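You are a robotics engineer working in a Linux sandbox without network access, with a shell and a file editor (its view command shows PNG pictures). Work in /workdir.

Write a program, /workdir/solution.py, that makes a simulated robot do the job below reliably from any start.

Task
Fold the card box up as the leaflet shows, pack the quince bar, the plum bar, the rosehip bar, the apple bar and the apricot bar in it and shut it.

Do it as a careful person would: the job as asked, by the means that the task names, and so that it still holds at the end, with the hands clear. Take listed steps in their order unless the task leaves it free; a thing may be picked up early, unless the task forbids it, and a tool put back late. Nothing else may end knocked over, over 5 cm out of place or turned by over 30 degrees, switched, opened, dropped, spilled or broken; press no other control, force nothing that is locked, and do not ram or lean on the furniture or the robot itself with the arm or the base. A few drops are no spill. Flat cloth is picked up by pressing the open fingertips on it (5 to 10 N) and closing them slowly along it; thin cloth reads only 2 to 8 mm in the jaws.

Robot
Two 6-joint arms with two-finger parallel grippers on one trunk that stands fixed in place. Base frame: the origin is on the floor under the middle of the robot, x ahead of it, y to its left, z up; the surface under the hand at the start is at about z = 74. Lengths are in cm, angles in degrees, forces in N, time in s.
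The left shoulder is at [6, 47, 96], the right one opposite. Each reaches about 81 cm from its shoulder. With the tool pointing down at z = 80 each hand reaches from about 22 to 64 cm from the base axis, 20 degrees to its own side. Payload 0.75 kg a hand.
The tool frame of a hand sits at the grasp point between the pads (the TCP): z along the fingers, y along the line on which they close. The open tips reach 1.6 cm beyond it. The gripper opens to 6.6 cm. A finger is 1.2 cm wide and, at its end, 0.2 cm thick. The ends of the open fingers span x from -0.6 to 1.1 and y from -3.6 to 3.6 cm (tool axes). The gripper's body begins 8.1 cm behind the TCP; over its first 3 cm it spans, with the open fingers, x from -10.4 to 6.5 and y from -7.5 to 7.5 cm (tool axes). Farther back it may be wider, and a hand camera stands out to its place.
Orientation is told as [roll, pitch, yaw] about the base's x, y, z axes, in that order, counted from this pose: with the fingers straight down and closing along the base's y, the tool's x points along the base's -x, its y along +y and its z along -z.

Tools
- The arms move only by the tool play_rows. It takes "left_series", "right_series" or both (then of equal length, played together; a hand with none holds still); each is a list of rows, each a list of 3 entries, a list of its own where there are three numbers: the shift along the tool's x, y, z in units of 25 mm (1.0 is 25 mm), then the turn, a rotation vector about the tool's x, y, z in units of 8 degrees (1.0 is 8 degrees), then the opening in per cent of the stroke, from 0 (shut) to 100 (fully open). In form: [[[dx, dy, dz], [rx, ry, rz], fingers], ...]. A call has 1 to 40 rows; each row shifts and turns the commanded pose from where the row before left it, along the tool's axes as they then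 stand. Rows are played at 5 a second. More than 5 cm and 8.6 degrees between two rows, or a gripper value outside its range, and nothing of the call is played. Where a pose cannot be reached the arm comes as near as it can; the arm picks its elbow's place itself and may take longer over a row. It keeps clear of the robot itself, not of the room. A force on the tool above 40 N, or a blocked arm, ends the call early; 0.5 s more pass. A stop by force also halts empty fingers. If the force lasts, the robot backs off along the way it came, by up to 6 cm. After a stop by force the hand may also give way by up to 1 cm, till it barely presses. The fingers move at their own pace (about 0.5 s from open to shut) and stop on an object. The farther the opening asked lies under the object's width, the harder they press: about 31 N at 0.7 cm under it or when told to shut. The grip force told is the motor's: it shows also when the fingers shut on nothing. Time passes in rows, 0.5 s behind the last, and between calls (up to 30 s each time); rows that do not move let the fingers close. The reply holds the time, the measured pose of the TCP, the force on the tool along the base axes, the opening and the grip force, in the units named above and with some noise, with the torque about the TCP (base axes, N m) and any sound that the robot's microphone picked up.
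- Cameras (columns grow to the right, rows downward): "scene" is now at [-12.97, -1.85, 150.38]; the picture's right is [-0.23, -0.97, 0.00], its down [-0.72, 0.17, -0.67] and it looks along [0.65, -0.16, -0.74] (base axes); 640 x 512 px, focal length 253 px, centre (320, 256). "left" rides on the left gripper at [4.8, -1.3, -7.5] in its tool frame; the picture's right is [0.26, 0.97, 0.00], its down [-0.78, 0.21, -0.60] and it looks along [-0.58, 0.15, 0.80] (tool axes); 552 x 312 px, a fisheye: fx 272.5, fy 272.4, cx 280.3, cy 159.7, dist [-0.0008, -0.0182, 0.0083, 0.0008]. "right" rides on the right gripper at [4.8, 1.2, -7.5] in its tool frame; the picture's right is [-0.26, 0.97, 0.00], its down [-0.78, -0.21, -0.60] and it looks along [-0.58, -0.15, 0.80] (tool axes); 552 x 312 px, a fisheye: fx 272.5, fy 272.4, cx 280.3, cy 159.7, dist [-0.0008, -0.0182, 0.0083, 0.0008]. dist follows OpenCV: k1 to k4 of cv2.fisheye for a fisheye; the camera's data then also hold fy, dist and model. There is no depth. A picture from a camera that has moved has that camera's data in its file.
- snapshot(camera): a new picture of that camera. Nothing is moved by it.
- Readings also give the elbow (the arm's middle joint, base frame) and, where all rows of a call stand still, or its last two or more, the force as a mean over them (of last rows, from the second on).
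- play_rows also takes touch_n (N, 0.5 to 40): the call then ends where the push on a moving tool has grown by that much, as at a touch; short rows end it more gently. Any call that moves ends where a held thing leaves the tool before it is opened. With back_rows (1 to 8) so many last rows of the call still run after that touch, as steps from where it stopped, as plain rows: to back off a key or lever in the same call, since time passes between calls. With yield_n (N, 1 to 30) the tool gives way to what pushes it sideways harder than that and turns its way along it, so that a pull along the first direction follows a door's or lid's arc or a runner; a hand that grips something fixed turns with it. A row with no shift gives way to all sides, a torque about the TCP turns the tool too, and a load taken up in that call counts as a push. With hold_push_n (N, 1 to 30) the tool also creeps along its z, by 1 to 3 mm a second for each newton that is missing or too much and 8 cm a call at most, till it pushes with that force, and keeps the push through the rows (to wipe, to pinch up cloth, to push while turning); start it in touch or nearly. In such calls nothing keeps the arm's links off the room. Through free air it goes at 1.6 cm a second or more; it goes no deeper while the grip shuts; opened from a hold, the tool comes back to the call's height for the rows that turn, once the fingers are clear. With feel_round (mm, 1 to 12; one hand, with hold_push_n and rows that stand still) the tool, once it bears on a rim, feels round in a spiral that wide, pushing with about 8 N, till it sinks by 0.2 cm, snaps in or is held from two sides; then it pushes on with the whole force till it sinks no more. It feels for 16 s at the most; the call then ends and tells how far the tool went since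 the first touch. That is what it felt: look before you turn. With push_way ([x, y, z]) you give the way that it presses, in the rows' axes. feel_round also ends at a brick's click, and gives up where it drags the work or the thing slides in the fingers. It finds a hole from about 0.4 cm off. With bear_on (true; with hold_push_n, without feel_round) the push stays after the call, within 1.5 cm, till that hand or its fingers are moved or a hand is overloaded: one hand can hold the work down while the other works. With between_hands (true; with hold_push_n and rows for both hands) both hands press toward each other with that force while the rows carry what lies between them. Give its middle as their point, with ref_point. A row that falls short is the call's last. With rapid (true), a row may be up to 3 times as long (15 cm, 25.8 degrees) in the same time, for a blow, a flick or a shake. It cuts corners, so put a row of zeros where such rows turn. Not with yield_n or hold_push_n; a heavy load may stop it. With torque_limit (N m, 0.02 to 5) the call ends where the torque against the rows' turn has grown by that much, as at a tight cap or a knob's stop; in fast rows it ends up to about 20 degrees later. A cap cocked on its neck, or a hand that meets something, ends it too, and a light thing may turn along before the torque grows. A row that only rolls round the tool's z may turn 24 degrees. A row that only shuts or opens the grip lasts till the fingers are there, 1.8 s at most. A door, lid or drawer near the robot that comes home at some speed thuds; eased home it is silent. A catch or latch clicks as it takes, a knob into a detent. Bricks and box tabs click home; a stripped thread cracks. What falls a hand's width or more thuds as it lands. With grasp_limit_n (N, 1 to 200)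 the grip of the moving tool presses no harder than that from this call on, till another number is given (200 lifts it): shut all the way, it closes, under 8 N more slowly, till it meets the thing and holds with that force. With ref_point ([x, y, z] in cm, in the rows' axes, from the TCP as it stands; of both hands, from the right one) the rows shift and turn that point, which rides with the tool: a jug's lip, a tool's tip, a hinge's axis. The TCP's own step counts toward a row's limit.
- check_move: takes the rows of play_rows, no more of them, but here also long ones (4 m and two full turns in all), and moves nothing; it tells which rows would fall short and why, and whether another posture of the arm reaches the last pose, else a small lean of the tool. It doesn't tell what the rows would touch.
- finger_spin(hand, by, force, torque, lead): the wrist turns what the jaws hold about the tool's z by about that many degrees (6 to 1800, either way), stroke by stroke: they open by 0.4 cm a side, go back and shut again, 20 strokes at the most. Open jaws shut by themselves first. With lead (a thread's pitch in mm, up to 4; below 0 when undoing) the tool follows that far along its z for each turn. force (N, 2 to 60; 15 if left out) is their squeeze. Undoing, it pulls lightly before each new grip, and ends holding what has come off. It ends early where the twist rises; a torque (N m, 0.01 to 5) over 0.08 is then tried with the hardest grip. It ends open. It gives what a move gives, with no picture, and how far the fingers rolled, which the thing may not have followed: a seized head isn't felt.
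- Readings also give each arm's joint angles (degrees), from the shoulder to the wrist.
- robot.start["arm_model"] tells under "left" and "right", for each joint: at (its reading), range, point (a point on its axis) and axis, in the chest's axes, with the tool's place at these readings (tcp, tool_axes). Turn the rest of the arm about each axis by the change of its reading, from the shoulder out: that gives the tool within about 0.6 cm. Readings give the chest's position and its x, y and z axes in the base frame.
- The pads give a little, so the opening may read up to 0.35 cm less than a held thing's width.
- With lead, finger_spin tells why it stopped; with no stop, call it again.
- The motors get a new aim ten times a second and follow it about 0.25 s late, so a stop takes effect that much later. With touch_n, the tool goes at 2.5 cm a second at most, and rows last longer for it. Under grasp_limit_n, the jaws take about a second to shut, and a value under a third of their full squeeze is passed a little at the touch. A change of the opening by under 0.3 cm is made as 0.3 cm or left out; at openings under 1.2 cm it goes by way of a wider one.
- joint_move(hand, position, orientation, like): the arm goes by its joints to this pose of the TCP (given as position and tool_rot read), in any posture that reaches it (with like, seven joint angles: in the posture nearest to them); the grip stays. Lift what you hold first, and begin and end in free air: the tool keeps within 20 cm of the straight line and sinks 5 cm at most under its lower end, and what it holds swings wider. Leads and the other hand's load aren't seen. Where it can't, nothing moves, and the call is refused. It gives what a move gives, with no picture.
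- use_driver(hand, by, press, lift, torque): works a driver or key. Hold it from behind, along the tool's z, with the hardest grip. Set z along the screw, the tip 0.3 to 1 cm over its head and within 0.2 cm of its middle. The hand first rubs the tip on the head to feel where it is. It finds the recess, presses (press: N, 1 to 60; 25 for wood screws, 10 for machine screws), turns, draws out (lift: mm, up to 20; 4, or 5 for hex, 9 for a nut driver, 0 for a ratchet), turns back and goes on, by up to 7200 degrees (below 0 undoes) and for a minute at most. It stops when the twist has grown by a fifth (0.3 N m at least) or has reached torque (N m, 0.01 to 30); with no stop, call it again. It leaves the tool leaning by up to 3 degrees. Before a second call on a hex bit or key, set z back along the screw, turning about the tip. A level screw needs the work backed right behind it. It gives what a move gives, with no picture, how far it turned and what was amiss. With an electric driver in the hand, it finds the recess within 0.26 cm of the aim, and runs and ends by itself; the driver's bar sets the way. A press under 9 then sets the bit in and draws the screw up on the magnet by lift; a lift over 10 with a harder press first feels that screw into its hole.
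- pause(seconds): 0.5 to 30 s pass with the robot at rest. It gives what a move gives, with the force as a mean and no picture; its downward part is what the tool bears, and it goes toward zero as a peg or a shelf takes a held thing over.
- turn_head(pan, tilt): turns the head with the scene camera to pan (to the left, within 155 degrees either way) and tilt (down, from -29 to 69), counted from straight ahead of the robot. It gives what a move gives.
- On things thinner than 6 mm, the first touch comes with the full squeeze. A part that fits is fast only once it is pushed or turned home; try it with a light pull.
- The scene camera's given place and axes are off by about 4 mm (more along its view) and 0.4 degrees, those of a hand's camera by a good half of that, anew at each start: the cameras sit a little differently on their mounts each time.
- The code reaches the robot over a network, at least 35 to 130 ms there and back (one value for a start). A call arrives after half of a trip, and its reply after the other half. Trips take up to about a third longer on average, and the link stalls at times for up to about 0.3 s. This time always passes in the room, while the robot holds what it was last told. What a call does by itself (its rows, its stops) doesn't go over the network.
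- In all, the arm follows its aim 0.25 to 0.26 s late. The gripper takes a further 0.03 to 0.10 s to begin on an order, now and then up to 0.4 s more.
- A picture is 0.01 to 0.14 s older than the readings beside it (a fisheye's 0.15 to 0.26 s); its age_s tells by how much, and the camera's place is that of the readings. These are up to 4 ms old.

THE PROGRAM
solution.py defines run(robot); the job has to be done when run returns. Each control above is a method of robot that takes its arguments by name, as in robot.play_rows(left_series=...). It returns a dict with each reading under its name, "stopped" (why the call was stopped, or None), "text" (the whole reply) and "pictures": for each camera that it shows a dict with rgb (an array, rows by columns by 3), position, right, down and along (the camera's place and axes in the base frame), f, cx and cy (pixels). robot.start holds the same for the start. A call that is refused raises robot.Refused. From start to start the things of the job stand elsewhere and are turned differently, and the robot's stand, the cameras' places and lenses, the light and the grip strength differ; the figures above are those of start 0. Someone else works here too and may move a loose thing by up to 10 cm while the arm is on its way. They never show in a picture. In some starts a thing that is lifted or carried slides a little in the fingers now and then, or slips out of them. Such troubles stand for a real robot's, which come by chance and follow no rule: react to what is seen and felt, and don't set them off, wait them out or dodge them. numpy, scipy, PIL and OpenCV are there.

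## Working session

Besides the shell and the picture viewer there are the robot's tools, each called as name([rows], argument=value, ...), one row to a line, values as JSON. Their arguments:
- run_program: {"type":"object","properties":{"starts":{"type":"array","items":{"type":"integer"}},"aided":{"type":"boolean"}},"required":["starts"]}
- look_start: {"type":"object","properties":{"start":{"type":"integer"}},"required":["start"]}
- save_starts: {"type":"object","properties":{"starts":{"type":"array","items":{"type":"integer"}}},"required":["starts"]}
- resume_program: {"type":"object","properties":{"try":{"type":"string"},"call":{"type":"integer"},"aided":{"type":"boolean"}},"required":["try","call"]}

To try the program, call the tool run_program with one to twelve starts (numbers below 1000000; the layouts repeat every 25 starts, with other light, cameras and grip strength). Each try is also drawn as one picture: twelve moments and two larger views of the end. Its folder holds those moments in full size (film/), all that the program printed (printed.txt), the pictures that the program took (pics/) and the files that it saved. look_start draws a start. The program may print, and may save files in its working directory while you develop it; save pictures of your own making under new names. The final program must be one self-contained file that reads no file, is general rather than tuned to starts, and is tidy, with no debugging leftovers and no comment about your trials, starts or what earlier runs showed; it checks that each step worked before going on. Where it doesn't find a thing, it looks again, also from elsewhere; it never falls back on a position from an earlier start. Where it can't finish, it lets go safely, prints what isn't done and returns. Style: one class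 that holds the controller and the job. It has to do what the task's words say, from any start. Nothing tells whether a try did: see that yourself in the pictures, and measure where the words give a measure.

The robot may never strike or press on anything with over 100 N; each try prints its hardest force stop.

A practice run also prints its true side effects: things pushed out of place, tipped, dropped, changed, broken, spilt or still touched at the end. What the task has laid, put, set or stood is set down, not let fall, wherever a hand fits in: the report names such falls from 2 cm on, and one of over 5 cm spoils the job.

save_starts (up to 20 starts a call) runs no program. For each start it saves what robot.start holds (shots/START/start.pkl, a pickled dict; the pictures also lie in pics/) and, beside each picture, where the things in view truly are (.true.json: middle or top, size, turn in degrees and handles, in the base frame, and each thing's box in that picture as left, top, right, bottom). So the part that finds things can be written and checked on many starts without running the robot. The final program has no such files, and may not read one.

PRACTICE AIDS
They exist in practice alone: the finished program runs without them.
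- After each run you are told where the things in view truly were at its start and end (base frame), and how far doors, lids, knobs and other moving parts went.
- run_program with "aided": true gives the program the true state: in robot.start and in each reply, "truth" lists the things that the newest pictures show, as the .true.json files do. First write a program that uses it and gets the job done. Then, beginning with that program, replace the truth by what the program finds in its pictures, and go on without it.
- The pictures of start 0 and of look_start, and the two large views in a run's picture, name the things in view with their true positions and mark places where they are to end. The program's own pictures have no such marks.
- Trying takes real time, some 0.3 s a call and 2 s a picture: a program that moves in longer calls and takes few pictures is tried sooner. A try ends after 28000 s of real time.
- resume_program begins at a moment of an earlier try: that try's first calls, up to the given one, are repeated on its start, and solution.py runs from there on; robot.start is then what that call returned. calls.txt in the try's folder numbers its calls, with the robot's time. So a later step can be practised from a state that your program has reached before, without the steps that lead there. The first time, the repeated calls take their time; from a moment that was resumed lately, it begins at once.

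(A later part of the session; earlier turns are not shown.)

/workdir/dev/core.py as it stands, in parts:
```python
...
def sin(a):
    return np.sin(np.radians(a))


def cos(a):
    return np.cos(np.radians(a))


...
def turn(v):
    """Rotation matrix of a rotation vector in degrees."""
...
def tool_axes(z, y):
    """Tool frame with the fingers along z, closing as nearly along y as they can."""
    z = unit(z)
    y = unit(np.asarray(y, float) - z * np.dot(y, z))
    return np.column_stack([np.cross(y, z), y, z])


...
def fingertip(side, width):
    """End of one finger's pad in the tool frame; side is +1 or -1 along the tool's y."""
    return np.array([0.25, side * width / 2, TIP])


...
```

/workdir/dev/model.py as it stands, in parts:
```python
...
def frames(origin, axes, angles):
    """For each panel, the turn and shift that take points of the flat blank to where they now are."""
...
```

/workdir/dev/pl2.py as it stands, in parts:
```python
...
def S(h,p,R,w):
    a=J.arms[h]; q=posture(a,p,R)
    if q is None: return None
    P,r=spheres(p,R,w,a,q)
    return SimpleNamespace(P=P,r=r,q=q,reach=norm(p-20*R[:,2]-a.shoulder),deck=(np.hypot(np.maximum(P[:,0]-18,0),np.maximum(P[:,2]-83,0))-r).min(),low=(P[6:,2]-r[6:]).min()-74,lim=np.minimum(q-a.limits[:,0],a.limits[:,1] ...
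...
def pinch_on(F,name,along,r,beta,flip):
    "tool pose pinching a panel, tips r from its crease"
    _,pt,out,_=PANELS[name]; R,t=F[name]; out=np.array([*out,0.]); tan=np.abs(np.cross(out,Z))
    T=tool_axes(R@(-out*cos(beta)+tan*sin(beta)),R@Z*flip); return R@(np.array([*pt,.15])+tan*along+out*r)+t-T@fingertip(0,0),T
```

```bash
cd /workdir; for f in aid mk dry ops ops2 ops3 ops4 f7 f8 pl2; do echo "#### $f"; cat dev/$f.py; done; echo '#### s.py'; cat /tmp/s.py
```

```text
#### aid

# ---- dev harness
import os,pickle,json
np.set_printoptions(precision=2,suppress=True,linewidth=200)
DRY=os.getcwd()=='/tmp/dry'
class Log:
    def __init__(s,robot):
        s._r=robot; s.start=robot.start; s.Refused=robot.Refused; s.log=[('start',{}, {k:v for k,v in robot.start.items() if k!='pictures'})]
    def __getattr__(s,name):
        f=getattr(s._r,name)
        def g(**kw):
            r=f(**kw); s.log.append((name,kw,{k:v for k,v in r.items() if k!='pictures'})); return r
        return g
SHORT={'right side':'R','left side':'L','right front ear':'RF','left front ear':'LF','right back ear':'RB','left back ear':'LB','front wall':'F','wall top':'T','inner wall':'I','back wall':'B','lid':'Lid','right lid wing':'RW','left lid wing':'LW','lid flap':'Fl'}
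class Aid(BoxJob):
    def __init__(s,robot):
        super().__init__(robot); s.A={}; s.states={}
        s.key=START
        for h in HANDS: s.arms[h].cal=np.array(CAL[str(s.key)][h]) if not DRY else np.zeros(18)
        s.upd()
    def upd(s):
        t={x['name']:x for x in s.robot.log[-1][2].get('truth') or []}; s.T=t
        for k,v in SHORT.items():
            if 'card box '+k in t: s.A[v]=t['card box '+k]['now']
        K={'card box left side':((9.15,0,.15),-Y),'card box right side':((-9.15,0,.15),Y),'card box front wall':((0,9.67,.15),X),'card box back wall':((0,-9.66,.15),-X)}
        a=[];b=[];da=[];db=[]
        if 'card box' in t: a.append((0,0,.15)); b.append(t['card box']['centre'])
        for k,(p,ax) in K.items():
            if k in t: a.append(p); b.append(t[k]['pivot']); da.append(ax*10); db.append(np.array(t[k]['axis'])*10)
        if len(a)>=3:
            a=np.array(a);b=np.array(b); s.B=Rotation.align_vectors(np.vstack([b-b.mean(0),db]),np.vstack([a-a.mean(0),da]))[0].as_matrix(); s.O=b.mean(0)-s.B@a.mean(0); s.O[2]=max(s.O[2]+.02,74)
    def W(s,u,v,z=0): return s.O+s.B@np.array([u,v,z],float)
    def st(s,tag,*hs):
        s.upd(); r=s.reply; o=''
        for h in hs:
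            p,R=s.pose(h); pa,Ra=s.aim(h); o+=' %s e%s r%s F%s w%.1f/%.0f'%(h[0],np.round(p-pa,1),np.round(turn_of(R@Ra.T)).astype(int),np.round(r[h+'_ft_force']).astype(int),s.width(h),r[h+'_finger_force'])
        ex=[l for l in r['text'].split('\n') if l and not l.startswith(('left_','chest','head','right_','clock','stops so far')) and 'joints allow' not in l]
        print(len(s.robot.log)-1+OFF,tag,o,'box',np.round(s.O-74*Z,1),np.round(turn_of(s.B)).astype(int),' '.join('%s=%.1f'%(k,s.A[k]) if abs(s.A[k])<10 else '%s=%.0f'%(k,s.A[k]) for k in SHORT.values() if abs(s.A.get(k,0))>.25),*ex)
        s.states[len(s.robot.log)-1+OFF]={h:{k:np.array(getattr(a,k)).tolist() if k!='sent' else [a.sent[0].tolist(),a.sent[1].tolist()] for k in('q','way','grip','load','sent')} for h,a in s.arms.items()}
    def snap(s,*cams):
        for c in cams: r=s.robot.snapshot(camera=c)
        s.upd()
    def restore(s,d):
        for h,a in s.arms.items():
            for k,v in d[h].items(): setattr(a,k,(np.array(v[0]),np.array(v[1])) if k=='sent' else v if k=='grip' else np.array(v))
def run(robot):
    robot=Log(robot); j=Aid(robot)
    if STATE: j.restore(STATE)
    try: main(j)
    except Failed as e:
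        if DRY: raise
        print('FAILED',e)
    finally: open('off','w').write(str(OFF)); pickle.dump(robot.log,open('log.pkl','wb')); json.dump(j.states,open('states.json','w'))
#### mk
"""mk.py EXP START [RUN CALL]: build solution.py for an aided experiment and dry-run it"""
import sys,json,glob,os,subprocess
exp,start=sys.argv[1],int(sys.argv[2]); state=None; off=0
if len(sys.argv)>3:
    d=glob.glob(f'/workdir/runs/{sys.argv[3]}*')[0]; off=int(sys.argv[4]); state=json.load(open(glob.glob(d+'/**/states.json',recursive=True)[0]))[str(off)]
s=''.join(open(f'/workdir/dev/{f}.py').read() for f in ['core','aid']+exp.split('+'))
s+=f"\nSTART={start}\nOFF={off}\nSTATE={state!r}\nCAL={open('/workdir/dev/cal.json').read()}\n"
open('/workdir/solution.py','w').write(s)
subprocess.run(['python3','/workdir/dev/dry.py',str(start)]+sys.argv[3:])
#### dry
"""Dry run of solution.py with an ideal robot and a frozen truth: catches reach errors and typos."""
import sys,pickle,json,runpy,os,io,glob,contextlib,traceback,numpy as np
from scipy.spatial.transform import Rotation as Rot
R0=np.diag([-1.,1,-1]); os.makedirs('/tmp/dry',exist_ok=True); os.chdir('/tmp/dry')
M=runpy.run_path('/workdir/solution.py')
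def spheres(p,R,w,a,q):
    S=[(0,y*(w/2+o),z,r) for y in(-1,1) for o,z,r in((.3,.8,.7),(.7,-2,1.4),(1.2,-5,2.3))]+[(0,y,-8.7,2.3) for y in(-6,-3,0,3,6)]+[(-6,0,-11.8,3),(-9.3,0,-11.8,3),(4.5,0,-8.3,2.3),(0,0,-12,3.5),(0,0,-16,3.5),(0,0,-20,3.5)]
    S=np.array(S); P=p+S[:,:3]@R.T
    rot,sh=np.eye(3),np.zeros(3)
    for i in range(2):
        pt=rot@a.points[i]+sh; rot=rot@M['turn'](a.axes[i]*(q[i]-a.q0[i])); sh=pt-rot@a.points[i]
    el=rot@a.points[2]+sh; wr=p-20*R[:,2]
    return np.vstack([P,[wr+(el-wr)*t for t in(.2,.4,.6,.8)]]),np.r_[S[:,3],3,3,3,3]
class Fake:
    class Refused(Exception): pass
    def __init__(s,n):
        s.start=pickle.load(open(f'/workdir/shots/{n}/start.pkl','rb')); t={}
        for c in ('scene','left','right'):
            for x in json.load(open(f'/workdir/shots/{n}/pics/000_{c}.true.json'))['things']: t[x['name']]=x
        s.start['truth']=list(t.values())
        if len(sys.argv)>2:
            d=glob.glob(f'/workdir/runs/{sys.argv[2]}*')[0]; L=pickle.load(open(glob.glob(d+'/**/log.pkl',recursive=True)[0],'rb'))
            k=int(sys.argv[3])-(max(map(int,json.load(open(glob.glob(d+'/**/states.json',recursive=True)[0]))))-max(i for i in range(len(L)) if L[i][0]!='snapshot')) if 0 else int(sys.argv[3])-int(open(d+'/off').read() if os.path.exists(d+'/off') else 0)
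            s.start.update(L[k][2])
        s.st={k:v for k,v in s.start.items() if k!='pictures'}; s.j=M['BoxJob'](s); s.q={h:np.array(s.st[h+'_joint angles'])[M['JOINTS']] for h in('left','right')}; s.far={}
        if M.get('STATE'):
            for h in s.q: p,R=M['STATE'][h]['sent']; s.st[h+'_position']=p; s.st[h+'_tool_rot']=list(Rot.from_matrix(np.array(R)@R0).as_euler('xyz',degrees=True))
    def play_rows(s,**kw):
        s.n=getattr(s,'n',0)+1; T={}
        for h in('left','right'):
            p=np.array(s.st[h+'_position']);R=Rot.from_euler('xyz',s.st[h+'_tool_rot'],degrees=True).as_matrix()@R0; a=s.j.arms[h]
            assert len(kw.get(h+'_series',[]))<=40
            T[h]=[spheres(p,R,s.st[h+'_gripper_width'],a,s.q[h])]
            for r in kw.get(h+'_series',[]):
                assert np.linalg.norm(r[0])<=2 and np.linalg.norm(r[1])<=8.6/8+1e-6,r
                p=p+R@np.array(r[0])*2.5; R=R@Rot.from_rotvec(np.radians(np.array(r[1])*8)).as_matrix(); q=M['inverse'](a,p,R,s.q[h])
                if q is not None: s.q[h]=q
                s.far[h]=max(s.far.get(h,0),round(float(np.linalg.norm(p-20*R[:,2]-a.shoulder)),1)); s.far[h+'q5']=min(s.far.get(h+'q5',99),round(float(s.q[h][4])))
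                s.st[h+'_gripper_width']=max(.3,r[2]*.066); T[h].append(spheres(p,R,r[2]*.066,a,s.q[h]))
                if np.linalg.norm(p-20*R[:,2]-a.shoulder)>57: s.warn('far '+h,57-np.linalg.norm(p-20*R[:,2]-a.shoulder))
                if s.q[h][4]<12: s.warn('q5 '+h,s.q[h][4])
            s.st[h+'_position']=list(p); s.st[h+'_tool_rot']=list(Rot.from_matrix(R@R0).as_euler('xyz',degrees=True)); s.st[h+'_joint angles']=list(np.insert(s.q[h],2,0))
        for i in range(max(map(len,T.values()))):
            (P,r),(Q,t)=[T[h][min(i,len(T[h])-1)] for h in T]; d=(np.linalg.norm(P[:,None]-Q,axis=2)-r[:,None]-t).min()
            if d<2: s.warn('hands',d)
            for h,(P,r) in (('left',(P,r)),('right',(Q,t))):
                d=(np.hypot(np.maximum(P[:,0]-18,0),np.maximum(P[:,2]-83,0))-r).min()
                if d<1.5: s.warn('deck '+h,d)
        return dict(s.st)
    def warn(s,k,d):
        fr=[f for f in traceback.extract_stack() if 'solution' in f.filename and f.name not in('run','g','play','move','go','fly','<module>')]
        k=k+' @'+'/'.join('%s:%d'%(f.name,f.lineno) for f in fr[-2:]); W[k]=min(W.get(k,99),round(float(d),1))
    def pause(s,**k): return dict(s.st)
    def turn_head(s,**k): return dict(s.st)
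    def snapshot(s,camera): return dict(s.st,pictures=s.start['pictures'])
W={}; b=io.StringIO(); f=Fake(int(sys.argv[1]))
try:
    with contextlib.redirect_stdout(b): M['run'](f)
    print('dry ok',len(b.getvalue().split('\n')),'lines',f.far)
except Exception:
    print(b.getvalue()[-300:]); t=traceback.format_exc().split('\n'); print('\n'.join(l for l in t if 'solution.py' in l or 'Error' in l or 'Failed' in l)[-900:])
for k,v in W.items(): print('  WARN',k,v)
#### ops

def lean(j,h,P,tilt,y=None):
    d=unit(np.r_[(P-j.arms[h].shoulder)[:2],0]); return tool_axes(d*sin(tilt)-Z*cos(tilt),np.cross(Z,d) if y is None else y)
def hold(j,h,P,N=15,tilt=10):
    R=lean(j,h,P,tilt); p=P-R@fingertip(0,0)
    j.fly(**{h:(p+5*Z,R,0)}); j.move(1.,**{h:[(p+.5*Z,R),(p,R),(p,R),(p,R,0,-N*Z)]}); j.st('hold',h)
def flat(j):
    yaw=np.degrees(np.arctan2(j.B[1,0]-j.B[0,1],j.B[0,0]+j.B[1,1])); return np.r_[j.O[:2],74.],turn([0,0,yaw])
def wedge(j,u=2.,e=42,rise=1.2,push=7):
    h='left'; O,B=flat(j); v=B@Y; R=tool_axes(-v*cos(e)-Z*sin(e),-Z); E=O+B@[u,18.25,0]
    at=lambda a,z,w=6.6:E+v*a+Z*z-R@fingertip(1,w)
    j.fly(left=(at(1.5,6),R,100)); j.go(h,at(1.2,.8))
    j.move(.25,left=[(at(1.0,.2),R,100,-2*Z),(at(0,.2),R,100,-2*Z-2*v),(at(0,.2),R,100,-push*v-Z)]); j.st('push',h)
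    j.move(.25,left=[(at(0,.2),R,100,-push*v),(at(0,rise),R,100,-push*v+Z),(at(.2,rise),R,100),(at(.9,rise),R,100),(at(.7,.2),R,100,-3*Z),(at(0,.2),R,100,-3*Z-3*v),(at(-.7,.2),R,100,-3*Z-7*v)]); j.st('under',h)
    j.move(.3,left=[(at(-1.,.3),R,100,-5*v),(at(-3.5,1.8),R,100,-4*v+2*Z)]); j.st('in',h)
    j.move(.4,left=[(at(-3.5,1.8,.3),R,0)]); j.go(h); j.st('pinch',h)
def clear(j,h,dz=8):
    p,R=j.aim(h); j.go(h,p+dz*Z)
def carry(j,c,yaw):
    O,B=flat(j); p,R=j.aim('left'); O1=np.r_[c,74.]; D=turn([0,0,yaw])@B.T
    j.move(1.5,4,left=[(p+Z,R),(O1+D@(p-O)+Z,D@R),(O1+D@(p-O),D@R)]); j.st('carried','left')
def pinch_pose(H,d0,th,gap,beta,flip,w=.3,up=Z):
    "tool pose with the outer fingertip's pad on the panel's outer face"
    d=d0*cos(th)+up*sin(th); n=up*cos(th)-d0*sin(th); t=np.cross(d0,up)
    R=tool_axes(-d*cos(beta)+t*sin(beta),n*flip); return H+d*gap-n*.15-R@fingertip(-flip,w),R
def side(j,sg,s=0,beta=0,flip=1,th0=48,th1=120,gap=.9,lift=5.5):
    h='right'; O,B=flat(j); d0=B@X*sg; pl,Rl=j.aim('left'); H=O+B@[9.15*sg,s,.15]
    p,R=pinch_pose(H,d0,th0,gap,beta,flip,6.6)
    j.fly(right=(p+d0*6+8*Z,R,100),left=(pl+lift*Z,turn(B@X*-12)@Rl)); j.st('ramp','left')
    j.move(1.,right=[(p+d0*6+.3*Z,R),(p+.3*Z,R)]); j.st('insert',h); j.snap('right')
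    j.move(.5,left=[(pl,Rl)],right=[(p+.3*Z,R)]); j.st('lower','left',h)
    j.move(.4,right=[(*pinch_pose(H+.2*Z,d0,th0,gap,beta,flip),0)]); j.go(h); j.st('close','left',h)
    for a,b in((th0,90),(90,th1)):
        j.move(right=[(*pinch_pose(H+.2*Z,d0,t,gap,beta,flip),0) for t in np.linspace(a,b,int((b-a)/4)+1)[1:]]); j.st('fold%d'%b,'left',h)
    j.snap('scene')
    j.move(right=[(*pinch_pose(H+.2*Z,d0,t,gap,beta,flip),0) for t in np.linspace(th1,90,8)[1:]]); j.go(h,grip=40); clear(j,h); j.st('free','left',h)
#### ops2

def wait(j,s): j.reply=j.robot.pause(seconds=s)
def shut(j,h): j.go(h,grip=0,load=j.arms[h].load)
def rolled(O,B,sg,roll,pl,Rl):
    piv=O+B@[-sg*13.25,0,0]; D=turn(B@Y*-sg*roll); I=O+B@[0,9.67,.15]
    Dp=turn(B@X*-24); p=I+turn(B@X*-16)@(pl+Rl@fingertip(0,0)-I)-Dp@Rl@fingertip(0,0)
    return piv+D@(p-piv)+.3*Z,D@Dp@Rl,piv+D@(O-piv),D@B
def side(j,sg,s=-2,beta=0,flip=1,th0=38,th1=141,gap=1.1,roll=26,top=154):
    h='right'; O,B=flat(j); pl,Rl=j.aim('left'); p1,R1,O1,B1=rolled(O,B,sg,roll,pl,Rl)
    def at(O,B,th,w=.3,gap=gap,dz=0): 
        p,R=pinch_pose(O+B@[9.15*sg,s,.15+dz],B@X*sg,th,gap,beta,flip,.3,B@Z); return p-R[:,1]*flip*(w-.3)/2,R
    p,R=at(O1,B1,th0,5)
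    j.go('left',pl+1.5*Z)
    j.fly(right=(p-R[:,2]*6+2*Z,R,75),left=(p1,R1)); j.st('rolled','left'); print('   expect',np.round(O1-74*Z,1),np.round(turn_of(B1)))
    if not DRY: O1,B1=j.O,j.B
    p,R=at(O1,B1,th0,5,dz=.9)
    j.move(1.,right=[(p+B1@X*sg*4.5+B1@Z*1.5,R),(p,R)]); j.st('insert',h)
    j.move(.5,right=[(*at(O1,B1,th0,1.5),23)]); shut(j,h); j.st('close','left',h)
    L=[];Rr=[]
    for t in np.linspace(0,1,12)[1:]:
        a,b,O2,B2=rolled(O,B,sg,roll*(1-t),pl,Rl); k=t*t
        L.append((a+(pl-rolled(O,B,sg,0,pl,Rl)[0])*k,turn(turn_of(Rl@rolled(O,B,sg,0,pl,Rl)[1].T)*k)@b)); Rr.append(at(O2,B2,th0+(90-th0)*t,dz=.2))
    j.move(3,8,left=L,right=Rr); j.st('down','left',h)
    r=2.7; j.go(h,grip=25); j.go(h,*at(O,B,90,gap=r)); shut(j,h); j.st('seated',h)
    j.move(right=[at(O,B,t,gap=r) for t in np.linspace(90,th1,11)[1:]]); j.st('fold','left',h)
    R=at(O,B,th1)[1]; d0=B@X*sg
    def fork(t,w,N):
        n=Z*cos(t)-d0*sin(t); return O+B@[9.15*sg,s,.15]+(d0*cos(t)+Z*sin(t))*r-n*.15-R@fingertip(-flip,w),R,w/.066,n*N
    j.move(.3,right=[fork(th1+3,1.45,4),fork(top,1.45,5)]); j.go(h,load=fork(top,1.45,5)[3]-2*Z); j.st('over','left',h); wait(j,8); j.st('held')
    j.move(3,7,right=[fork(th1,1.45,2)]+[at(O,B,t,1.45,gap=r) for t in np.linspace(th1,84,8)[1:]]); j.go(h,grip=40); clear(j,h,5); j.st('free',h)
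#### ops3

def fake(j,c,yaw):
    if DRY: j.O=np.r_[c,74.]; j.B=turn([0,0,yaw]); j.upd=lambda:0
def ear(j,h,sg,sv,top=160,th=78,r=3.0,hh=2.4,off=1.1,tilt=8,hold_s=7):
    O,B=flat(j); H=O+B@[sg*9.15,sv*9.33,.15]; d=B@[sg*cos(th),0,sin(th)]; n=B@[-sg*sin(th),0,cos(th)]; v=B@Y*sv
    R=lean(j,h,H,tilt)
    def at(a,off=off): return H+d*hh+r*(v*cos(a)+n*sin(a))+off*(v*sin(a)-n*cos(a))-R@fingertip(0,0)
    p,R0=j.aim(h)
    j.fly(**{h:(at(-20,2)+6*Z,R,0)}); j.go(h,at(-20,2))
    for a,b in((-20,60),(60,120),(120,top)):
        j.move(**{h:[(at(t),R) for t in np.linspace(a,b,int((b-a)/10)+1)]}); j.st('ear%d'%b,h)
    wait(j,hold_s); j.st('held')
    j.move(**{h:[(at(t),R) for t in np.linspace(top,75,5)]+[(at(75)+6*Z,R)]}); j.st('free',h)
def hold2(j,h,P,N=15,tilt=15,y=None):
    R=lean(j,h,P,tilt,y); p=P-R@fingertip(0,0)
    j.fly(**{h:(p+7*Z,R,100)}); j.move(1.,**{h:[(p+.5*Z,R),(p,R),(p,R),(p,R,100,-N*Z)]}); j.st('hold',h)
def release(j):
    p,R=j.aim('left'); j.go('left',grip=30); j.move(1.,left=[(p-R[:,2]*5,R),(p-R[:,2]*5+6*Z,R)]); j.st('released','left')
def front_ear(j,sg,top=155,th=76,r=3.0,hh=2.3,off=1.0,hold_s=7):
    h='left'; O,B=flat(j); H=O+B@[sg*9.15,9.33,.15]; d=B@[sg*cos(th),0,sin(th)]; n=B@[-sg*sin(th),0,cos(th)]; v=B@Y; u=B@X*sg
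    R=tool_axes(-Z+u*.14-v*.22,-B@X); outer=-sg
    def at(a,off=off): return H+d*hh+r*(v*cos(a)+n*sin(a))+off*(v*sin(a)-n*cos(a))-R@fingertip(outer,6.6)
    press=lambda x,z=.3: O+B@[sg*x,12.3,z]-R@fingertip(-outer,6.6)
    j.fly(left=(press(5.6,7),R,100)); j.move(1.,left=[(press(5.6,1.5),R),(press(5.6),R,100,-4*Z)]); j.st('press',h)
    j.move(.4,left=[(press(2.),R,100,-4*Z-3*u)]); j.st('slid',h)
    for a,b in((45,100),(100,top)):
        j.move(**{h:[(at(t),R) for t in np.linspace(a,b,int((b-a)/10)+1)]}); j.st('ear%d'%b,h)
    wait(j,hold_s); j.st('held')
    j.move(**{h:[(at(t),R) for t in np.linspace(top,75,5)]+[(at(75)+6*Z,R)]}); j.st('free',h)
def front(j,rho=2.5,N=4):
    h='left'; O,B=flat(j); v=B@Y
    def at(y,z,phi,w,load=(0,)):
        R=tool_axes(-v*sin(phi)-Z*cos(phi),v*cos(phi)-Z*sin(phi)); return O+B@[0,y,z]-R@fingertip(-1,w),R,w/.066,load
    pol=lambda r,a,phi:at(9.67+r*cos(a),.15+r*sin(a),phi,0,(-v*sin(a)+Z*cos(a))*1.3)
    def arc(a,phi,w):
        t=np.interp(a,(90,120,190,230),(90,105,170,180)); n=np.array([-sin(a),cos(a)])
        p=np.array([9.67,4.25])+.68*np.array([cos(t),sin(t)])+rho*np.array([cos(a),sin(a)])-n*np.interp(a,(90,180,270),(.35,.2,.15))
        return at(*p,phi,w,(v*n[0]*(a<180)+Z*n[1])*np.interp(a,(90,115),(1.5,N)))
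    pl,Rl=j.aim(h); chain=lambda F,T:B@[0,4.1*cos(F)+.68*cos(F+T),4.1*sin(F)+.68*sin(F+T)]; S=[]
    for t in np.linspace(0,1,10)[1:]:
        F,T,I=np.array([18,11,12])*(1-t)+np.array([70,7,7])*t; R=turn(B@X*(F+T+I-41))@Rl
        S.append((pl+Rl@fingertip(0,0)+chain(F,T)-chain(18,11)-R@fingertip(0,0),R))
    j.move(left=S); j.st('raised',h); wait(j,4)
    j.move(2,8,left=S[-2:3:-1]); j.go(h,grip=30); p,R=j.aim(h)
    j.move(left=[(p-R[:,2]*5.5,R),at(21,6,45,0),at(19.5,2,45,0),pol(7.3,15,45)]); j.st('under',h)
    j.move(left=[pol(np.interp(a,(50,85),(7.2,7.0)),a,np.interp(a,(50,85),(45,28))) for a in np.linspace(20,85,10)]); j.st('up',h)
    PHI=((90,180,225,270),(28,10,6,6)); W=((90,140,180,205,225,250,270),(0,3,5,4.2,3.3,2.1,1.1))
    for a0,a1 in((90,120),(120,150),(150,180),(180,210),(210,240),(240,270)):
        j.move(left=[arc(a,np.interp(a,*PHI),np.interp(a,*W)) for a in np.linspace(a0,a1,6)[1:]]); j.st('arc%d'%a1,h)
    j.snap('scene','right'); shut(j,h); j.st('squeeze',h); wait(j,2)
    j.go(h,grip=40); j.st('open',h); clear(j,h)
def hold3(j,v=-4.5,N=15,tilt=30):
    h='right'; O,B=flat(j); R=tool_axes(B@Y*sin(tilt)-Z*cos(tilt),B@X); p=O+B@[0,v,.3]-R@fingertip(0,0)
    j.fly(**{h:(p+8*Z,R,100)}); j.move(1.,**{h:[(p+.5*Z,R),(p,R),(p,R),(p,R,100,-N*Z)]}); j.st('hold',h)
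#### ops4

def ear_pose(O,B,sg,sv,a,th,flip,beta=0,r=3.7,hh=2.2,up=0):
    H=O+B@[sg*9.15,sv*9.33,.15]; d=B@[sg*cos(th),0,sin(th)]; n=B@[-sg*sin(th),0,cos(th)]; v=B@Y*sv
    e=v*cos(a)+n*sin(a); z=-d*cos(beta)+e*sin(beta); R=tool_axes(z,np.cross(z,e)*flip)
    return H+d*hh+r*e+up*Z-R@fingertip(0,0),R
def ear(j,sg,sv,th=80,flip=1,top=152,beta=0,hold_s=7):
    h='right'; O,B=flat(j); at=lambda a,up=0:ear_pose(O,B,sg,sv,a,th,flip,beta,up=up); a0=-12 if sv>0 else 0
    j.fly(right=(*at(a0,6),55)); j.move(1.5,right=[at(a0)]); j.st('around',h); shut(j,h); j.st('pinch',h)
    if sv>0:
        pl,Rl=j.aim('left')
        def both(t,a):
            piv=O+B@[0,-9.66,0]; D=turn(B@X*15*t); F,T,I=np.array([18,11,12])*(1-t)+np.array([-5,3,5])*t; chain=lambda F,T:np.array([0,9.67+4.1*cos(F)+.68*cos(F+T),4.1*sin(F)+.68*sin(F+T)])
            R=turn(B@X*(15*t+F+T+I-41))@Rl; tip=pl+Rl@fingertip(0,0)+piv+D@(O+B@chain(F,T)-piv)-O-B@chain(18,11)
            return (tip-R@fingertip(0,0),R,0,-6*t*Z),(*ear_pose(piv+D@(O-piv),D@B,sg,sv,a,th,flip,beta),0,6*t*Z)
        def run(ts,As):
            L,Rr=zip(*[both(t,a) for t,a in zip(ts,As)]); j.move(3,8,left=L,right=Rr)
        run(np.linspace(0,1,9)[1:],[a0]*8); j.st('lifted','left',h)
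        run([1]*7,np.linspace(a0,30,8)[1:]); j.st('over','left',h)
        if not DRY and j.A['LF' if sg>0 else 'RF']<10: raise Failed('blocked')
        run(np.interp(np.arange(21),(0,4,16),(1,1,0)),np.linspace(30,top,22)[1:])
    else: j.move(right=[at(a) for a in np.linspace(0,top,26)[1:]])
    j.st('twisted','left',h); wait(j,hold_s)
    j.move(3,8,right=[at(a) for a in np.linspace(top,88,9)[1:]]); j.go(h,grip=20); clear(j,h,5)
    j.st('free',h)
#### f7
def place(j,c,yaw): carry(j,c,yaw); j.snap('scene'); fake(j,c,yaw)
def main(j):
    j.snap('scene')
    place(j,(41,-17),-5); side(j,-1,flip=-1,beta=-8,th1=136); j.snap('scene')
    place(j,(36,-19),-15); side(j,1,flip=1,beta=-8,th1=136); j.snap('scene')
    place(j,(35,-21.5),-10); ear(j,1,1,87,1); j.snap('scene'); ear(j,1,-1,87,1)
    place(j,(42,-17),0); ear(j,-1,1,87,-1); j.snap('scene'); ear(j,-1,-1,87,-1); j.snap('scene')
    place(j,(37,-10),-5); hold3(j,-2.5,20); j.snap('scene')
    front(j); j.snap('scene','left'); j.st('end')
#### f8
def main(j):
    j.snap('scene'); h='left'; O,B=flat(j); v=B@Y
    def at(y,z,phi,w):
        R=tool_axes(-v*sin(phi)-Z*cos(phi),v*cos(phi)-Z*sin(phi)); return O+B@[0,y,z]-R@fingertip(1,w),R
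    j.go(h,grip=40); j.move(.5,left=[(*at(9.85,1.1,0,2.6),40,-2*Z)]); j.st('low',h)
    j.go(h,grip=0,load=-3*v); j.st('shut',h)
    for k in range(2):
        j.move(1,3,left=[(*at(9.85,1.1,9,1.3),0,-3*v)]); j.st('up',h)
        j.move(1,3,left=[(*at(9.85,1.1,-3,1.3),0,-3*v)]); j.st('down',h)
    j.go(h,grip=50); j.st('open',h); clear(j,h); j.snap('left','scene'); j.st('clear')
#### pl2
import sys,pickle; sys.path.insert(0,'/workdir/dev')
import core; from core import *
np.set_printoptions(precision=1,suppress=True,linewidth=200)
M=vars(core); src=open('/workdir/dev/dry.py').read(); exec(src[src.index('def spheres'):src.index('class Fake')])
J=BoxJob(SimpleNamespace(start=pickle.load(open('/workdir/shots/13/start.pkl','rb'))))
def S(h,p,R,w):
    a=J.arms[h]; q=posture(a,p,R)
    if q is None: return None
    P,r=spheres(p,R,w,a,q)
    return SimpleNamespace(P=P,r=r,q=q,reach=norm(p-20*R[:,2]-a.shoulder),deck=(np.hypot(np.maximum(P[:,0]-18,0),np.maximum(P[:,2]-83,0))-r).min(),low=(P[6:,2]-r[6:]).min()-74,lim=np.minimum(q-a.limits[:,0],a.limits[:,1]-q).min())
def gap(a,b): return (np.linalg.norm(a.P[:,None]-b.P,axis=2)-a.r[:,None]-b.r).min()
exec(open('/workdir/dev/model.py').read())
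from matplotlib.path import Path as _P
PTS={}
for k,(_,_,_,o) in PANELS.items():
    o=np.array(o); g=np.stack(np.meshgrid(np.arange(-14,14,1.5),np.arange(-36,19,1.5)),-1).reshape(-1,2); g=g[_P(o).contains_points(g)]
    e=np.vstack([a+(b-a)*np.linspace(0,1,int(norm(b-a))+2)[:,None] for a,b in zip(o,np.roll(o,-1,0))]); g=np.vstack([g,e]); PTS[k]=np.c_[g,np.full(len(g),.15)]
BOXES=np.array([[-2.4,2.4,-7.5,7.5,-10.2,-7.3],[-11.7,-4,-2.4,2.4,-14.2,-9.4],[2,6.5,-2.2,2.2,-9.4,-7.3],[-4,3,-3,3,-24,-10],[-2.7,2.7,-3,3,-7.3,-4.5]])
def clearance(p,R,O,B,A):
    F=frames(O,B,A); P=np.vstack([PTS[k]@F[k][0].T+F[k][1] for k in F]); P=(P-p)@R
    d=np.linalg.norm(np.maximum(np.maximum(BOXES[None,:,0::2]-P[:,None],P[:,None]-BOXES[None,:,1::2]),0),axis=2).min()
    C=np.array([[b[i],b[2+k],b[4+l]] for b in BOXES for i in(0,1) for k in(0,1) for l in(0,1)])
    return min(d,(p+C@R.T)[:,2].min()-74)
TRAY={k:90 for k in PANELS if 'side' in k or 'ear' in k or k in('front wall','wall top','inner wall')}
def pinch_on(F,name,along,r,beta,flip):
    "tool pose pinching a panel, tips r from its crease"
    _,pt,out,_=PANELS[name]; R,t=F[name]; out=np.array([*out,0.]); tan=np.abs(np.cross(out,Z))
    T=tool_axes(R@(-out*cos(beta)+tan*sin(beta)),R@Z*flip); return R@(np.array([*pt,.15])+tan*along+out*r)+t-T@fingertip(0,0),T
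#### s.py
exec(open('/workdir/dev/pl2.py').read())
import itertools
def handle(O,B,lean=20):
    R=tool_axes(-Z*cos(lean)+B@X*sin(lean),B@Y); return S('left',O+B@[0,9.33,1.5]-R@fingertip(0,0),R,1)
for w in('far wing','near wing'):
  ok=[]
  for g,beta,flip,s in itertools.product((35,53,70),(0,15,30,45),(1,-1),(-24,-28)):
    A=lambda a:{**TRAY,'back wall':g,'flap':60,w:a}; O=np.array([0,0,74.])
    c=min(clearance(*pinch_on(frames(O,np.eye(3),A(a)),w,s,1.8,beta,flip),O,np.eye(3),A(a)) for a in(15,90,136))
    if c>.5: ok.append((g,beta,flip,s,round(c,1)))
  print(w,len(ok),[o for o in ok if o[0]==53])
  out=[]
  for x,y,yaw in itertools.product((31,35,39,43),(-3,-9,-15),(-20,0,20,40)):
    O=np.array([x,y,74.]); B=turn([0,0,yaw]); L=handle(O,B)
    if L is None or L.reach>56 or L.deck<1.5: continue
    for g,beta,flip,s,c in ok:
      if s!=-24 and (g,beta,flip,-24) in [o[:4] for o in ok]: continue
      ss=[]
      for a in(15,136,55,95):
        t=S('right',*pinch_on(frames(O,B,{'back wall':g,w:a}),w,s,1.8,beta,flip),2)
        if t is None or t.reach>57 or t.q[4]<10: break
        ss.append(t)
      else:
        if np.abs(np.diff([ss[i].q for i in(0,2,3,1)],axis=0)).max()>90: continue
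        m=dict(reach=56.5-max(s.reach for s in ss),deck=min(s.deck for s in ss)-1.5,lim=(min(s.lim for s in ss)-6)/3,q5=(min(s.q[4] for s in ss)-14)/3,gap=min(gap(s,L) for s in ss)-1.5)
        k=min(m,key=m.get); out.append((float(round(m[k],1)),k,x,y,yaw,'g',g,'b',beta,flip,s,float(c)))
  print(*sorted(out,key=lambda o:-o[0])[:14],sep='\n')
```

```bash
cd /workdir; sed -i 's/^from matplotlib.path import Path as _P$//; s/g=g\[_P(o).contains_points(g)\]/g=g[[cv2.pointPolygonTest(o.astype(np.float32),(float(a),float(b)),False)>=0 for a,b in g]]/' dev/pl2.py; time python3 /tmp/s.py
```

```text
far wing 24 [(53, 0, 1, -24, np.float64(2.2)), (53, 0, 1, -28, np.float64(2.2)), (53, 0, -1, -24, np.float64(2.2)), (53, 0, -1, -28, np.float64(2.2)), (53, 15, 1, -24, np.float64(1.4)), (53, 15, 1, -28, np.float64(0.7)), (53, 15, -1, -24, np.float64(1.4)), (53, 30, -1, -24, np.float64(0.8))]
(2.8, 'lim', 35, -3, -20, 'g', 35, 'b', 15, 1, -24, 1.4)
(2.4, 'lim', 35, -9, -20, 'g', 35, 'b', 15, 1, -24, 1.4)
(2.2, 'lim', 31, -3, -20, 'g', 53, 'b', 15, 1, -24, 1.4)
(2.1, 'lim', 31, -9, -20, 'g', 53, 'b', 15, 1, -24, 1.4)
(1.8, 'lim', 31, -15, -20, 'g', 53, 'b', 15, 1, -24, 1.4)
(0.6, 'deck', 31, -3, -20, 'g', 35, 'b', 15, 1, -24, 1.4)
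(0.6, 'deck', 31, -9, -20, 'g', 35, 'b', 15, 1, -24, 1.4)
(0.6, 'deck', 31, -15, -20, 'g', 35, 'b', 15, 1, -24, 1.4)
(0.4, 'lim', 39, -3, -20, 'g', 35, 'b', 15, 1, -24, 1.4)
(0.1, 'lim', 35, -9, -20, 'g', 53, 'b', 30, -1, -24, 0.8)
(-0.0, 'lim', 31, -15, 0, 'g', 53, 'b', 30, -1, -24, 0.8)
(0.0, 'lim', 39, -9, -20, 'g', 35, 'b', 15, 1, -24, 1.4)
(-0.1, 'deck', 31, -3, -20, 'g', 35, 'b', 0, 1, -24, 2.2)
(-0.1, 'deck', 31, -9, -20, 'g', 35, 'b', 0, 1, -24, 2.2)
near wing 24 [(53, 0, 1, -24, np.float64(2.0)), (53, 0, 1, -28, np.float64(2.0)), (53, 0, -1, -24, np.float64(2.0)), (53, 0, -1, -28, np.float64(2.0)), (53, 15, 1, -24, np.float64(1.5)), (53, 15, -1, -24, np.float64(1.5)), (53, 15, -1, -28, np.float64(0.7)), (53, 30, 1, -24, np.float64(0.6))]
(0.5, 'lim', 43, -9, 0, 'g', 70, 'b', 30, 1, -24, 0.6)
(0.3, 'lim', 39, -9, 0, 'g', 70, 'b', 30, 1, -24, 0.6)
(-0.1, 'lim', 35, -3, 20, 'g', 70, 'b', 30, 1, -24, 0.6)
(-0.5, 'lim', 35, -9, 0, 'g', 70, 'b', 30, 1, -24, 0.6)
(-1.1, 'lim', 35, -9, 20, 'g', 70, 'b', 30, 1, -24, 0.6)
(-1.3, 'lim', 31, -9, 0, 'g', 70, 'b', 30, 1, -24, 0.6)
(-1.4, 'lim', 31, -15, 0, 'g', 70, 'b', 30, 1, -24, 0.6)
(-1.6, 'deck', 39, -9, 20, 'g', 35, 'b', 0, -1, -24, 2.0)
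(-2.9, 'deck', 43, -3, 0, 'g', 35, 'b', 0, -1, -24, 2.0)
(-2.9, 'deck', 43, -9, 0, 'g', 35, 'b', 0, -1, -24, 2.0)
(-3.2, 'deck', 39, -9, 20, 'g', 53, 'b', 15, -1, -24, 1.5)
(-3.8, 'deck', 31, -3, -20, 'g', 53, 'b', 15, -1, -24, 1.5)
(-3.8, 'deck', 31, -3, -20, 'g', 70, 'b', 15, -1, -24, 1.5)
(-3.8, 'deck', 31, -3, 0, 'g', 53, 'b', 15, -1, -24, 1.5)
real	0m5.375s
user	0m5.462s
sys	0m0.040s
```

```bash
cd /workdir; ls runs | tail -5; ls runs/050*/ runs/050*/pics runs/050*/film; cat runs/050*/printed.txt
```

```text
046_start13
047_start13
048_start13
049_start13
050_start13
runs/050_start13/:
calls.txt
film
film.png
log.pkl
off
pics
printed.txt
solution.py
states.json

runs/050_start13/film:
00_255s.png
01_255s.png
02_257s.png
03_257s.png
04_257s.png
05_257s.png
06_269s.png
07_269s.png
08_269s.png
09_269s.png
10_269s.png
11_269s.png

runs/050_start13/pics:
146_scene.json
146_scene.png
156_left.json
156_left.png
157_scene.json
157_scene.png
116 low  l e[ 0.2 -0.2  0.2] r[0 0 0] F[-10  15   5] w2.7/2 box [36.9 -9.9  0. ] [ 0  0 -5] R=90 L=90 RB=89 LB=88 F=88 T=96 I=53
117 shut  l e[ 0.2 -0.   0.1] r[0 0 0] F[-1  8  7] w2.0/30 box [36.9 -9.9  0. ] [ 0  0 -5] R=89 L=89 RB=89 LB=88 F=90 T=86 I=74
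118 up  l e[ 0.2 -0.2  0.1] r[-1  0  0] F[ 11 -10  -2] w1.1/32 box [36.9 -9.9  0. ] [ 0  0 -5] R=88 L=88 RB=89 LB=88 F=90 T=70 I=107
119 down  l e[ 0.2 -0.1  0.1] r[-1  1  0] F[-12  25   6] w0.8/25 box [36.9 -9.9  0. ] [ 0  0 -5] R=88 L=88 RB=89 LB=88 F=91 T=74 I=106
120 up  l e[ 0.2 -0.2 -0. ] r[0 0 0] F[ 14 -13   0] w1.0/31 box [36.9 -9.9  0. ] [ 0  0 -5] R=88 L=88 RB=89 LB=88 F=90 T=74 I=106
121 down  l e[ 0.2 -0.1  0. ] r[-1  1  1] F[-12  24   6] w0.8/25 box [36.9 -9.9  0. ] [ 0  0 -5] R=89 L=89 RB=89 LB=88 F=91 T=81 I=100 heard: click, click
122 open  l e[-0.3 -0.6 -0.1] r[0 0 0] F[-4  8  3] w3.4/0 box [36.9 -9.9  0. ] [ 0  0 -5] R=89 L=89 RB=89 LB=88 F=89 T=80 I=99
125 clear  box [36.9 -9.9  0. ] [ 0  0 -5] R=89 L=89 RF=90 RB=89 LB=88 F=89 T=80 I=99
```

View /workdir/runs/050_start13/film.png

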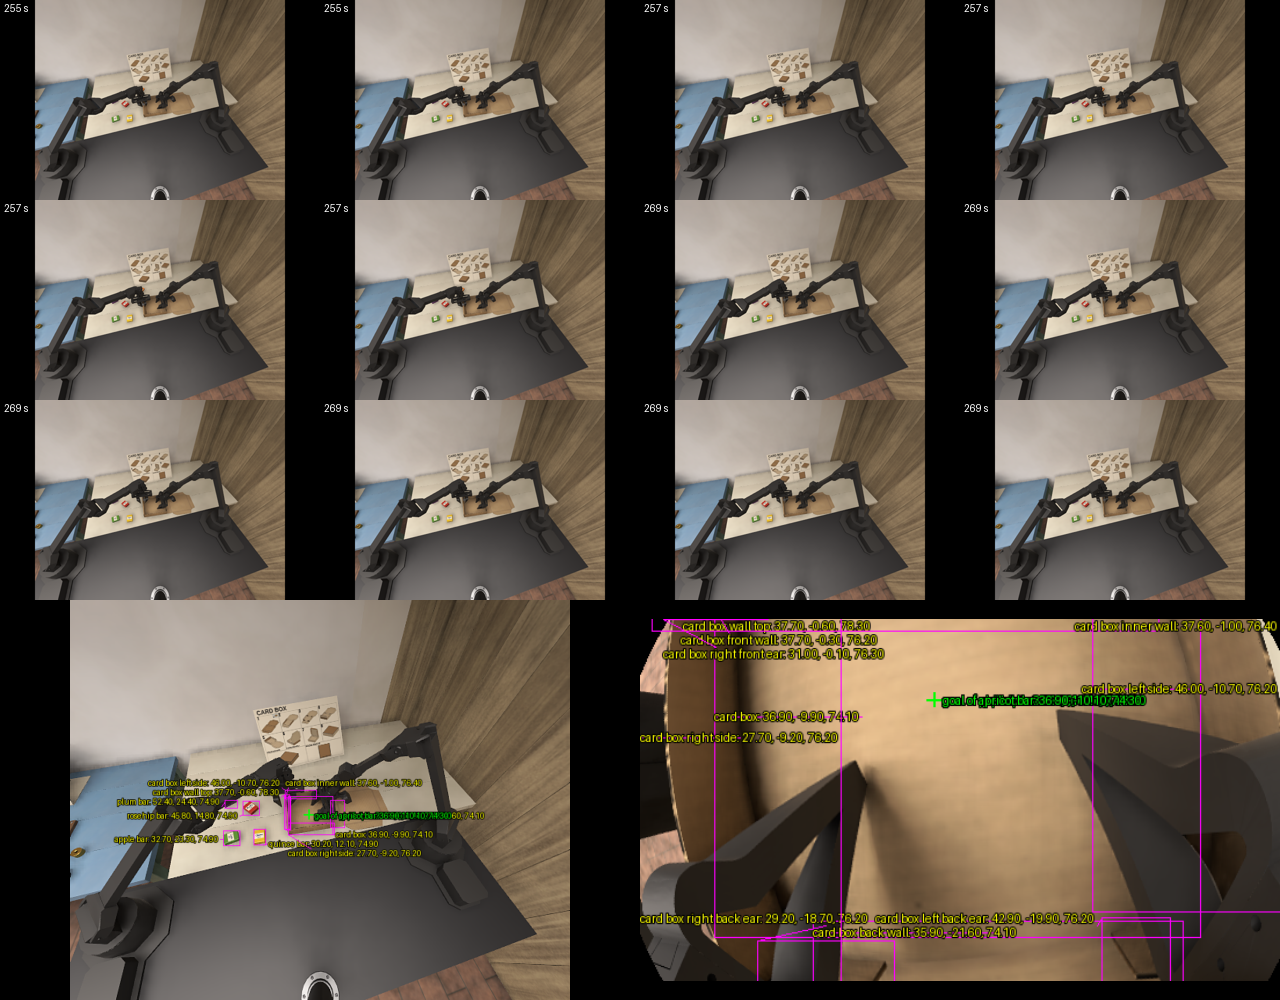

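```bash
cd /workdir; cat > /tmp/s.py <<'E'
exec(open('/workdir/dev/pl2.py').read())
import itertools
def handle(O,B,lean=15):
    R=tool_axes(B@(-Z*cos(lean)+X*sin(lean)),B@Y); return S('left',O+B@[0,9.33,1.5]-R@fingertip(0,0),R,1)
def lifted(O,B,w):
    if w=='flap': piv=O+B@[0,9.82,0]; D=turn(B@X*-10)
    else: sg=1 if 'far' in w else -1; piv=O+B@[-sg*11.9,0,0]; D=turn(B@Y*-sg*20)
    return piv+D@(O-piv),D@B
for w in('far wing','near wing','flap'):
  out=[]
  for x,y,yaw in itertools.product((33,36,39,42),(-3,-8,-13),(-20,-10,0,10,20)):
    O=np.array([x,y,74.]); B=turn([0,0,yaw]); O1,B1=lifted(O,B,w); L=[handle(O,B),handle(O1,B1)]
    if any(l is None or l.reach>56 or l.deck<1.5 for l in L): continue
    for beta,flip,s in itertools.product((-10,0,10),(1,-1),(-20,-25) if w!='flap' else (0,)):
      ss=[]
      for o,b,a in((O1,B1,38),(O,B,90),(O,B,115),(O,B,140)):
        t=S('right',*pinch_on(frames(o,b,{w:a}),w,s,1.5,beta,flip),2)
        if t is None or t.reach>57 or t.q[4]<10: break
        ss.append(t)
      else:
        if np.abs(np.diff([t.q for t in ss],axis=0)).max()>90: continue
        m=dict(reach=56.5-max(s.reach for s in ss+L),deck=min(s.deck for s in ss)-1.5,lim=(min(s.lim for s in ss)-6)/3,q5=(min(s.q[4] for s in ss+L)-14)/3)
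        k=min(m,key=m.get); out.append((float(round(m[k],1)),k,x,y,yaw,'b',beta,flip,s))
  print(w,*sorted(out,key=lambda o:-o[0])[:12],sep='\n')
E
python3 /tmp/s.py
```

```text
far wing
(4.3, 'q5', 39, -3, -20, 'b', -10, 1, -20)
(4.2, 'q5', 42, -3, -20, 'b', -10, 1, -25)
(4.2, 'q5', 42, -3, -20, 'b', 0, 1, -20)
(4.2, 'q5', 42, -3, -20, 'b', 0, 1, -25)
(3.9, 'reach', 39, -3, -10, 'b', -10, 1, -25)
(3.8, 'deck', 36, -8, -10, 'b', -10, 1, -20)
(3.7, 'reach', 36, -3, -10, 'b', -10, 1, -20)
(3.7, 'reach', 36, -8, 0, 'b', -10, 1, -25)
(3.5, 'deck', 33, -3, 0, 'b', -10, 1, -25)
(3.5, 'deck', 33, -8, 0, 'b', -10, 1, -20)
(3.5, 'deck', 33, -8, 0, 'b', -10, 1, -25)
(3.3, 'deck', 36, -3, -10, 'b', 0, 1, -20)
near wing
(3.2, 'lim', 33, -3, 20, 'b', -10, -1, -25)
(2.5, 'lim', 39, -3, 10, 'b', -10, -1, -25)
(2.3, 'deck', 33, -3, 20, 'b', -10, -1, -20)
(2.3, 'deck', 33, -8, 20, 'b', -10, -1, -20)
(2.3, 'deck', 36, -3, 10, 'b', -10, -1, -25)
(2.3, 'lim', 39, -3, 10, 'b', 0, -1, -20)
(2.1, 'reach', 36, -8, 20, 'b', -10, -1, -20)
(2.0, 'deck', 36, -3, 10, 'b', 0, -1, -20)
(1.9, 'q5', 36, -3, 10, 'b', 0, -1, -25)
(1.8, 'q5', 33, -8, 20, 'b', -10, -1, -25)
(1.8, 'deck', 36, -3, 10, 'b', -10, -1, -20)
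(1.8, 'lim', 36, -3, 20, 'b', -10, -1, -25)
flap
(6.1, 'q5', 33, -3, 10, 'b', 0, 1, 0)
(6.0, 'lim', 33, -3, 20, 'b', 0, 1, 0)
(6.0, 'lim', 36, -3, 10, 'b', 0, 1, 0)
(5.9, 'reach', 33, -8, 0, 'b', -10, 1, 0)
(5.9, 'q5', 36, -3, 20, 'b', 10, 1, 0)
(5.9, 'lim', 39, -3, 0, 'b', 0, 1, 0)
(5.8, 'q5', 39, -3, -10, 'b', 0, 1, 0)
(5.6, 'lim', 33, -3, 10, 'b', -10, 1, 0)
(5.6, 'reach', 33, -8, 10, 'b', -10, 1, 0)
(5.6, 'reach', 33, -8, 10, 'b', 0, 1, 0)
(5.6, 'q5', 36, -3, 0, 'b', -10, 1, 0)
(5.6, 'q5', 36, -3, 0, 'b', 0, 1, 0)
```

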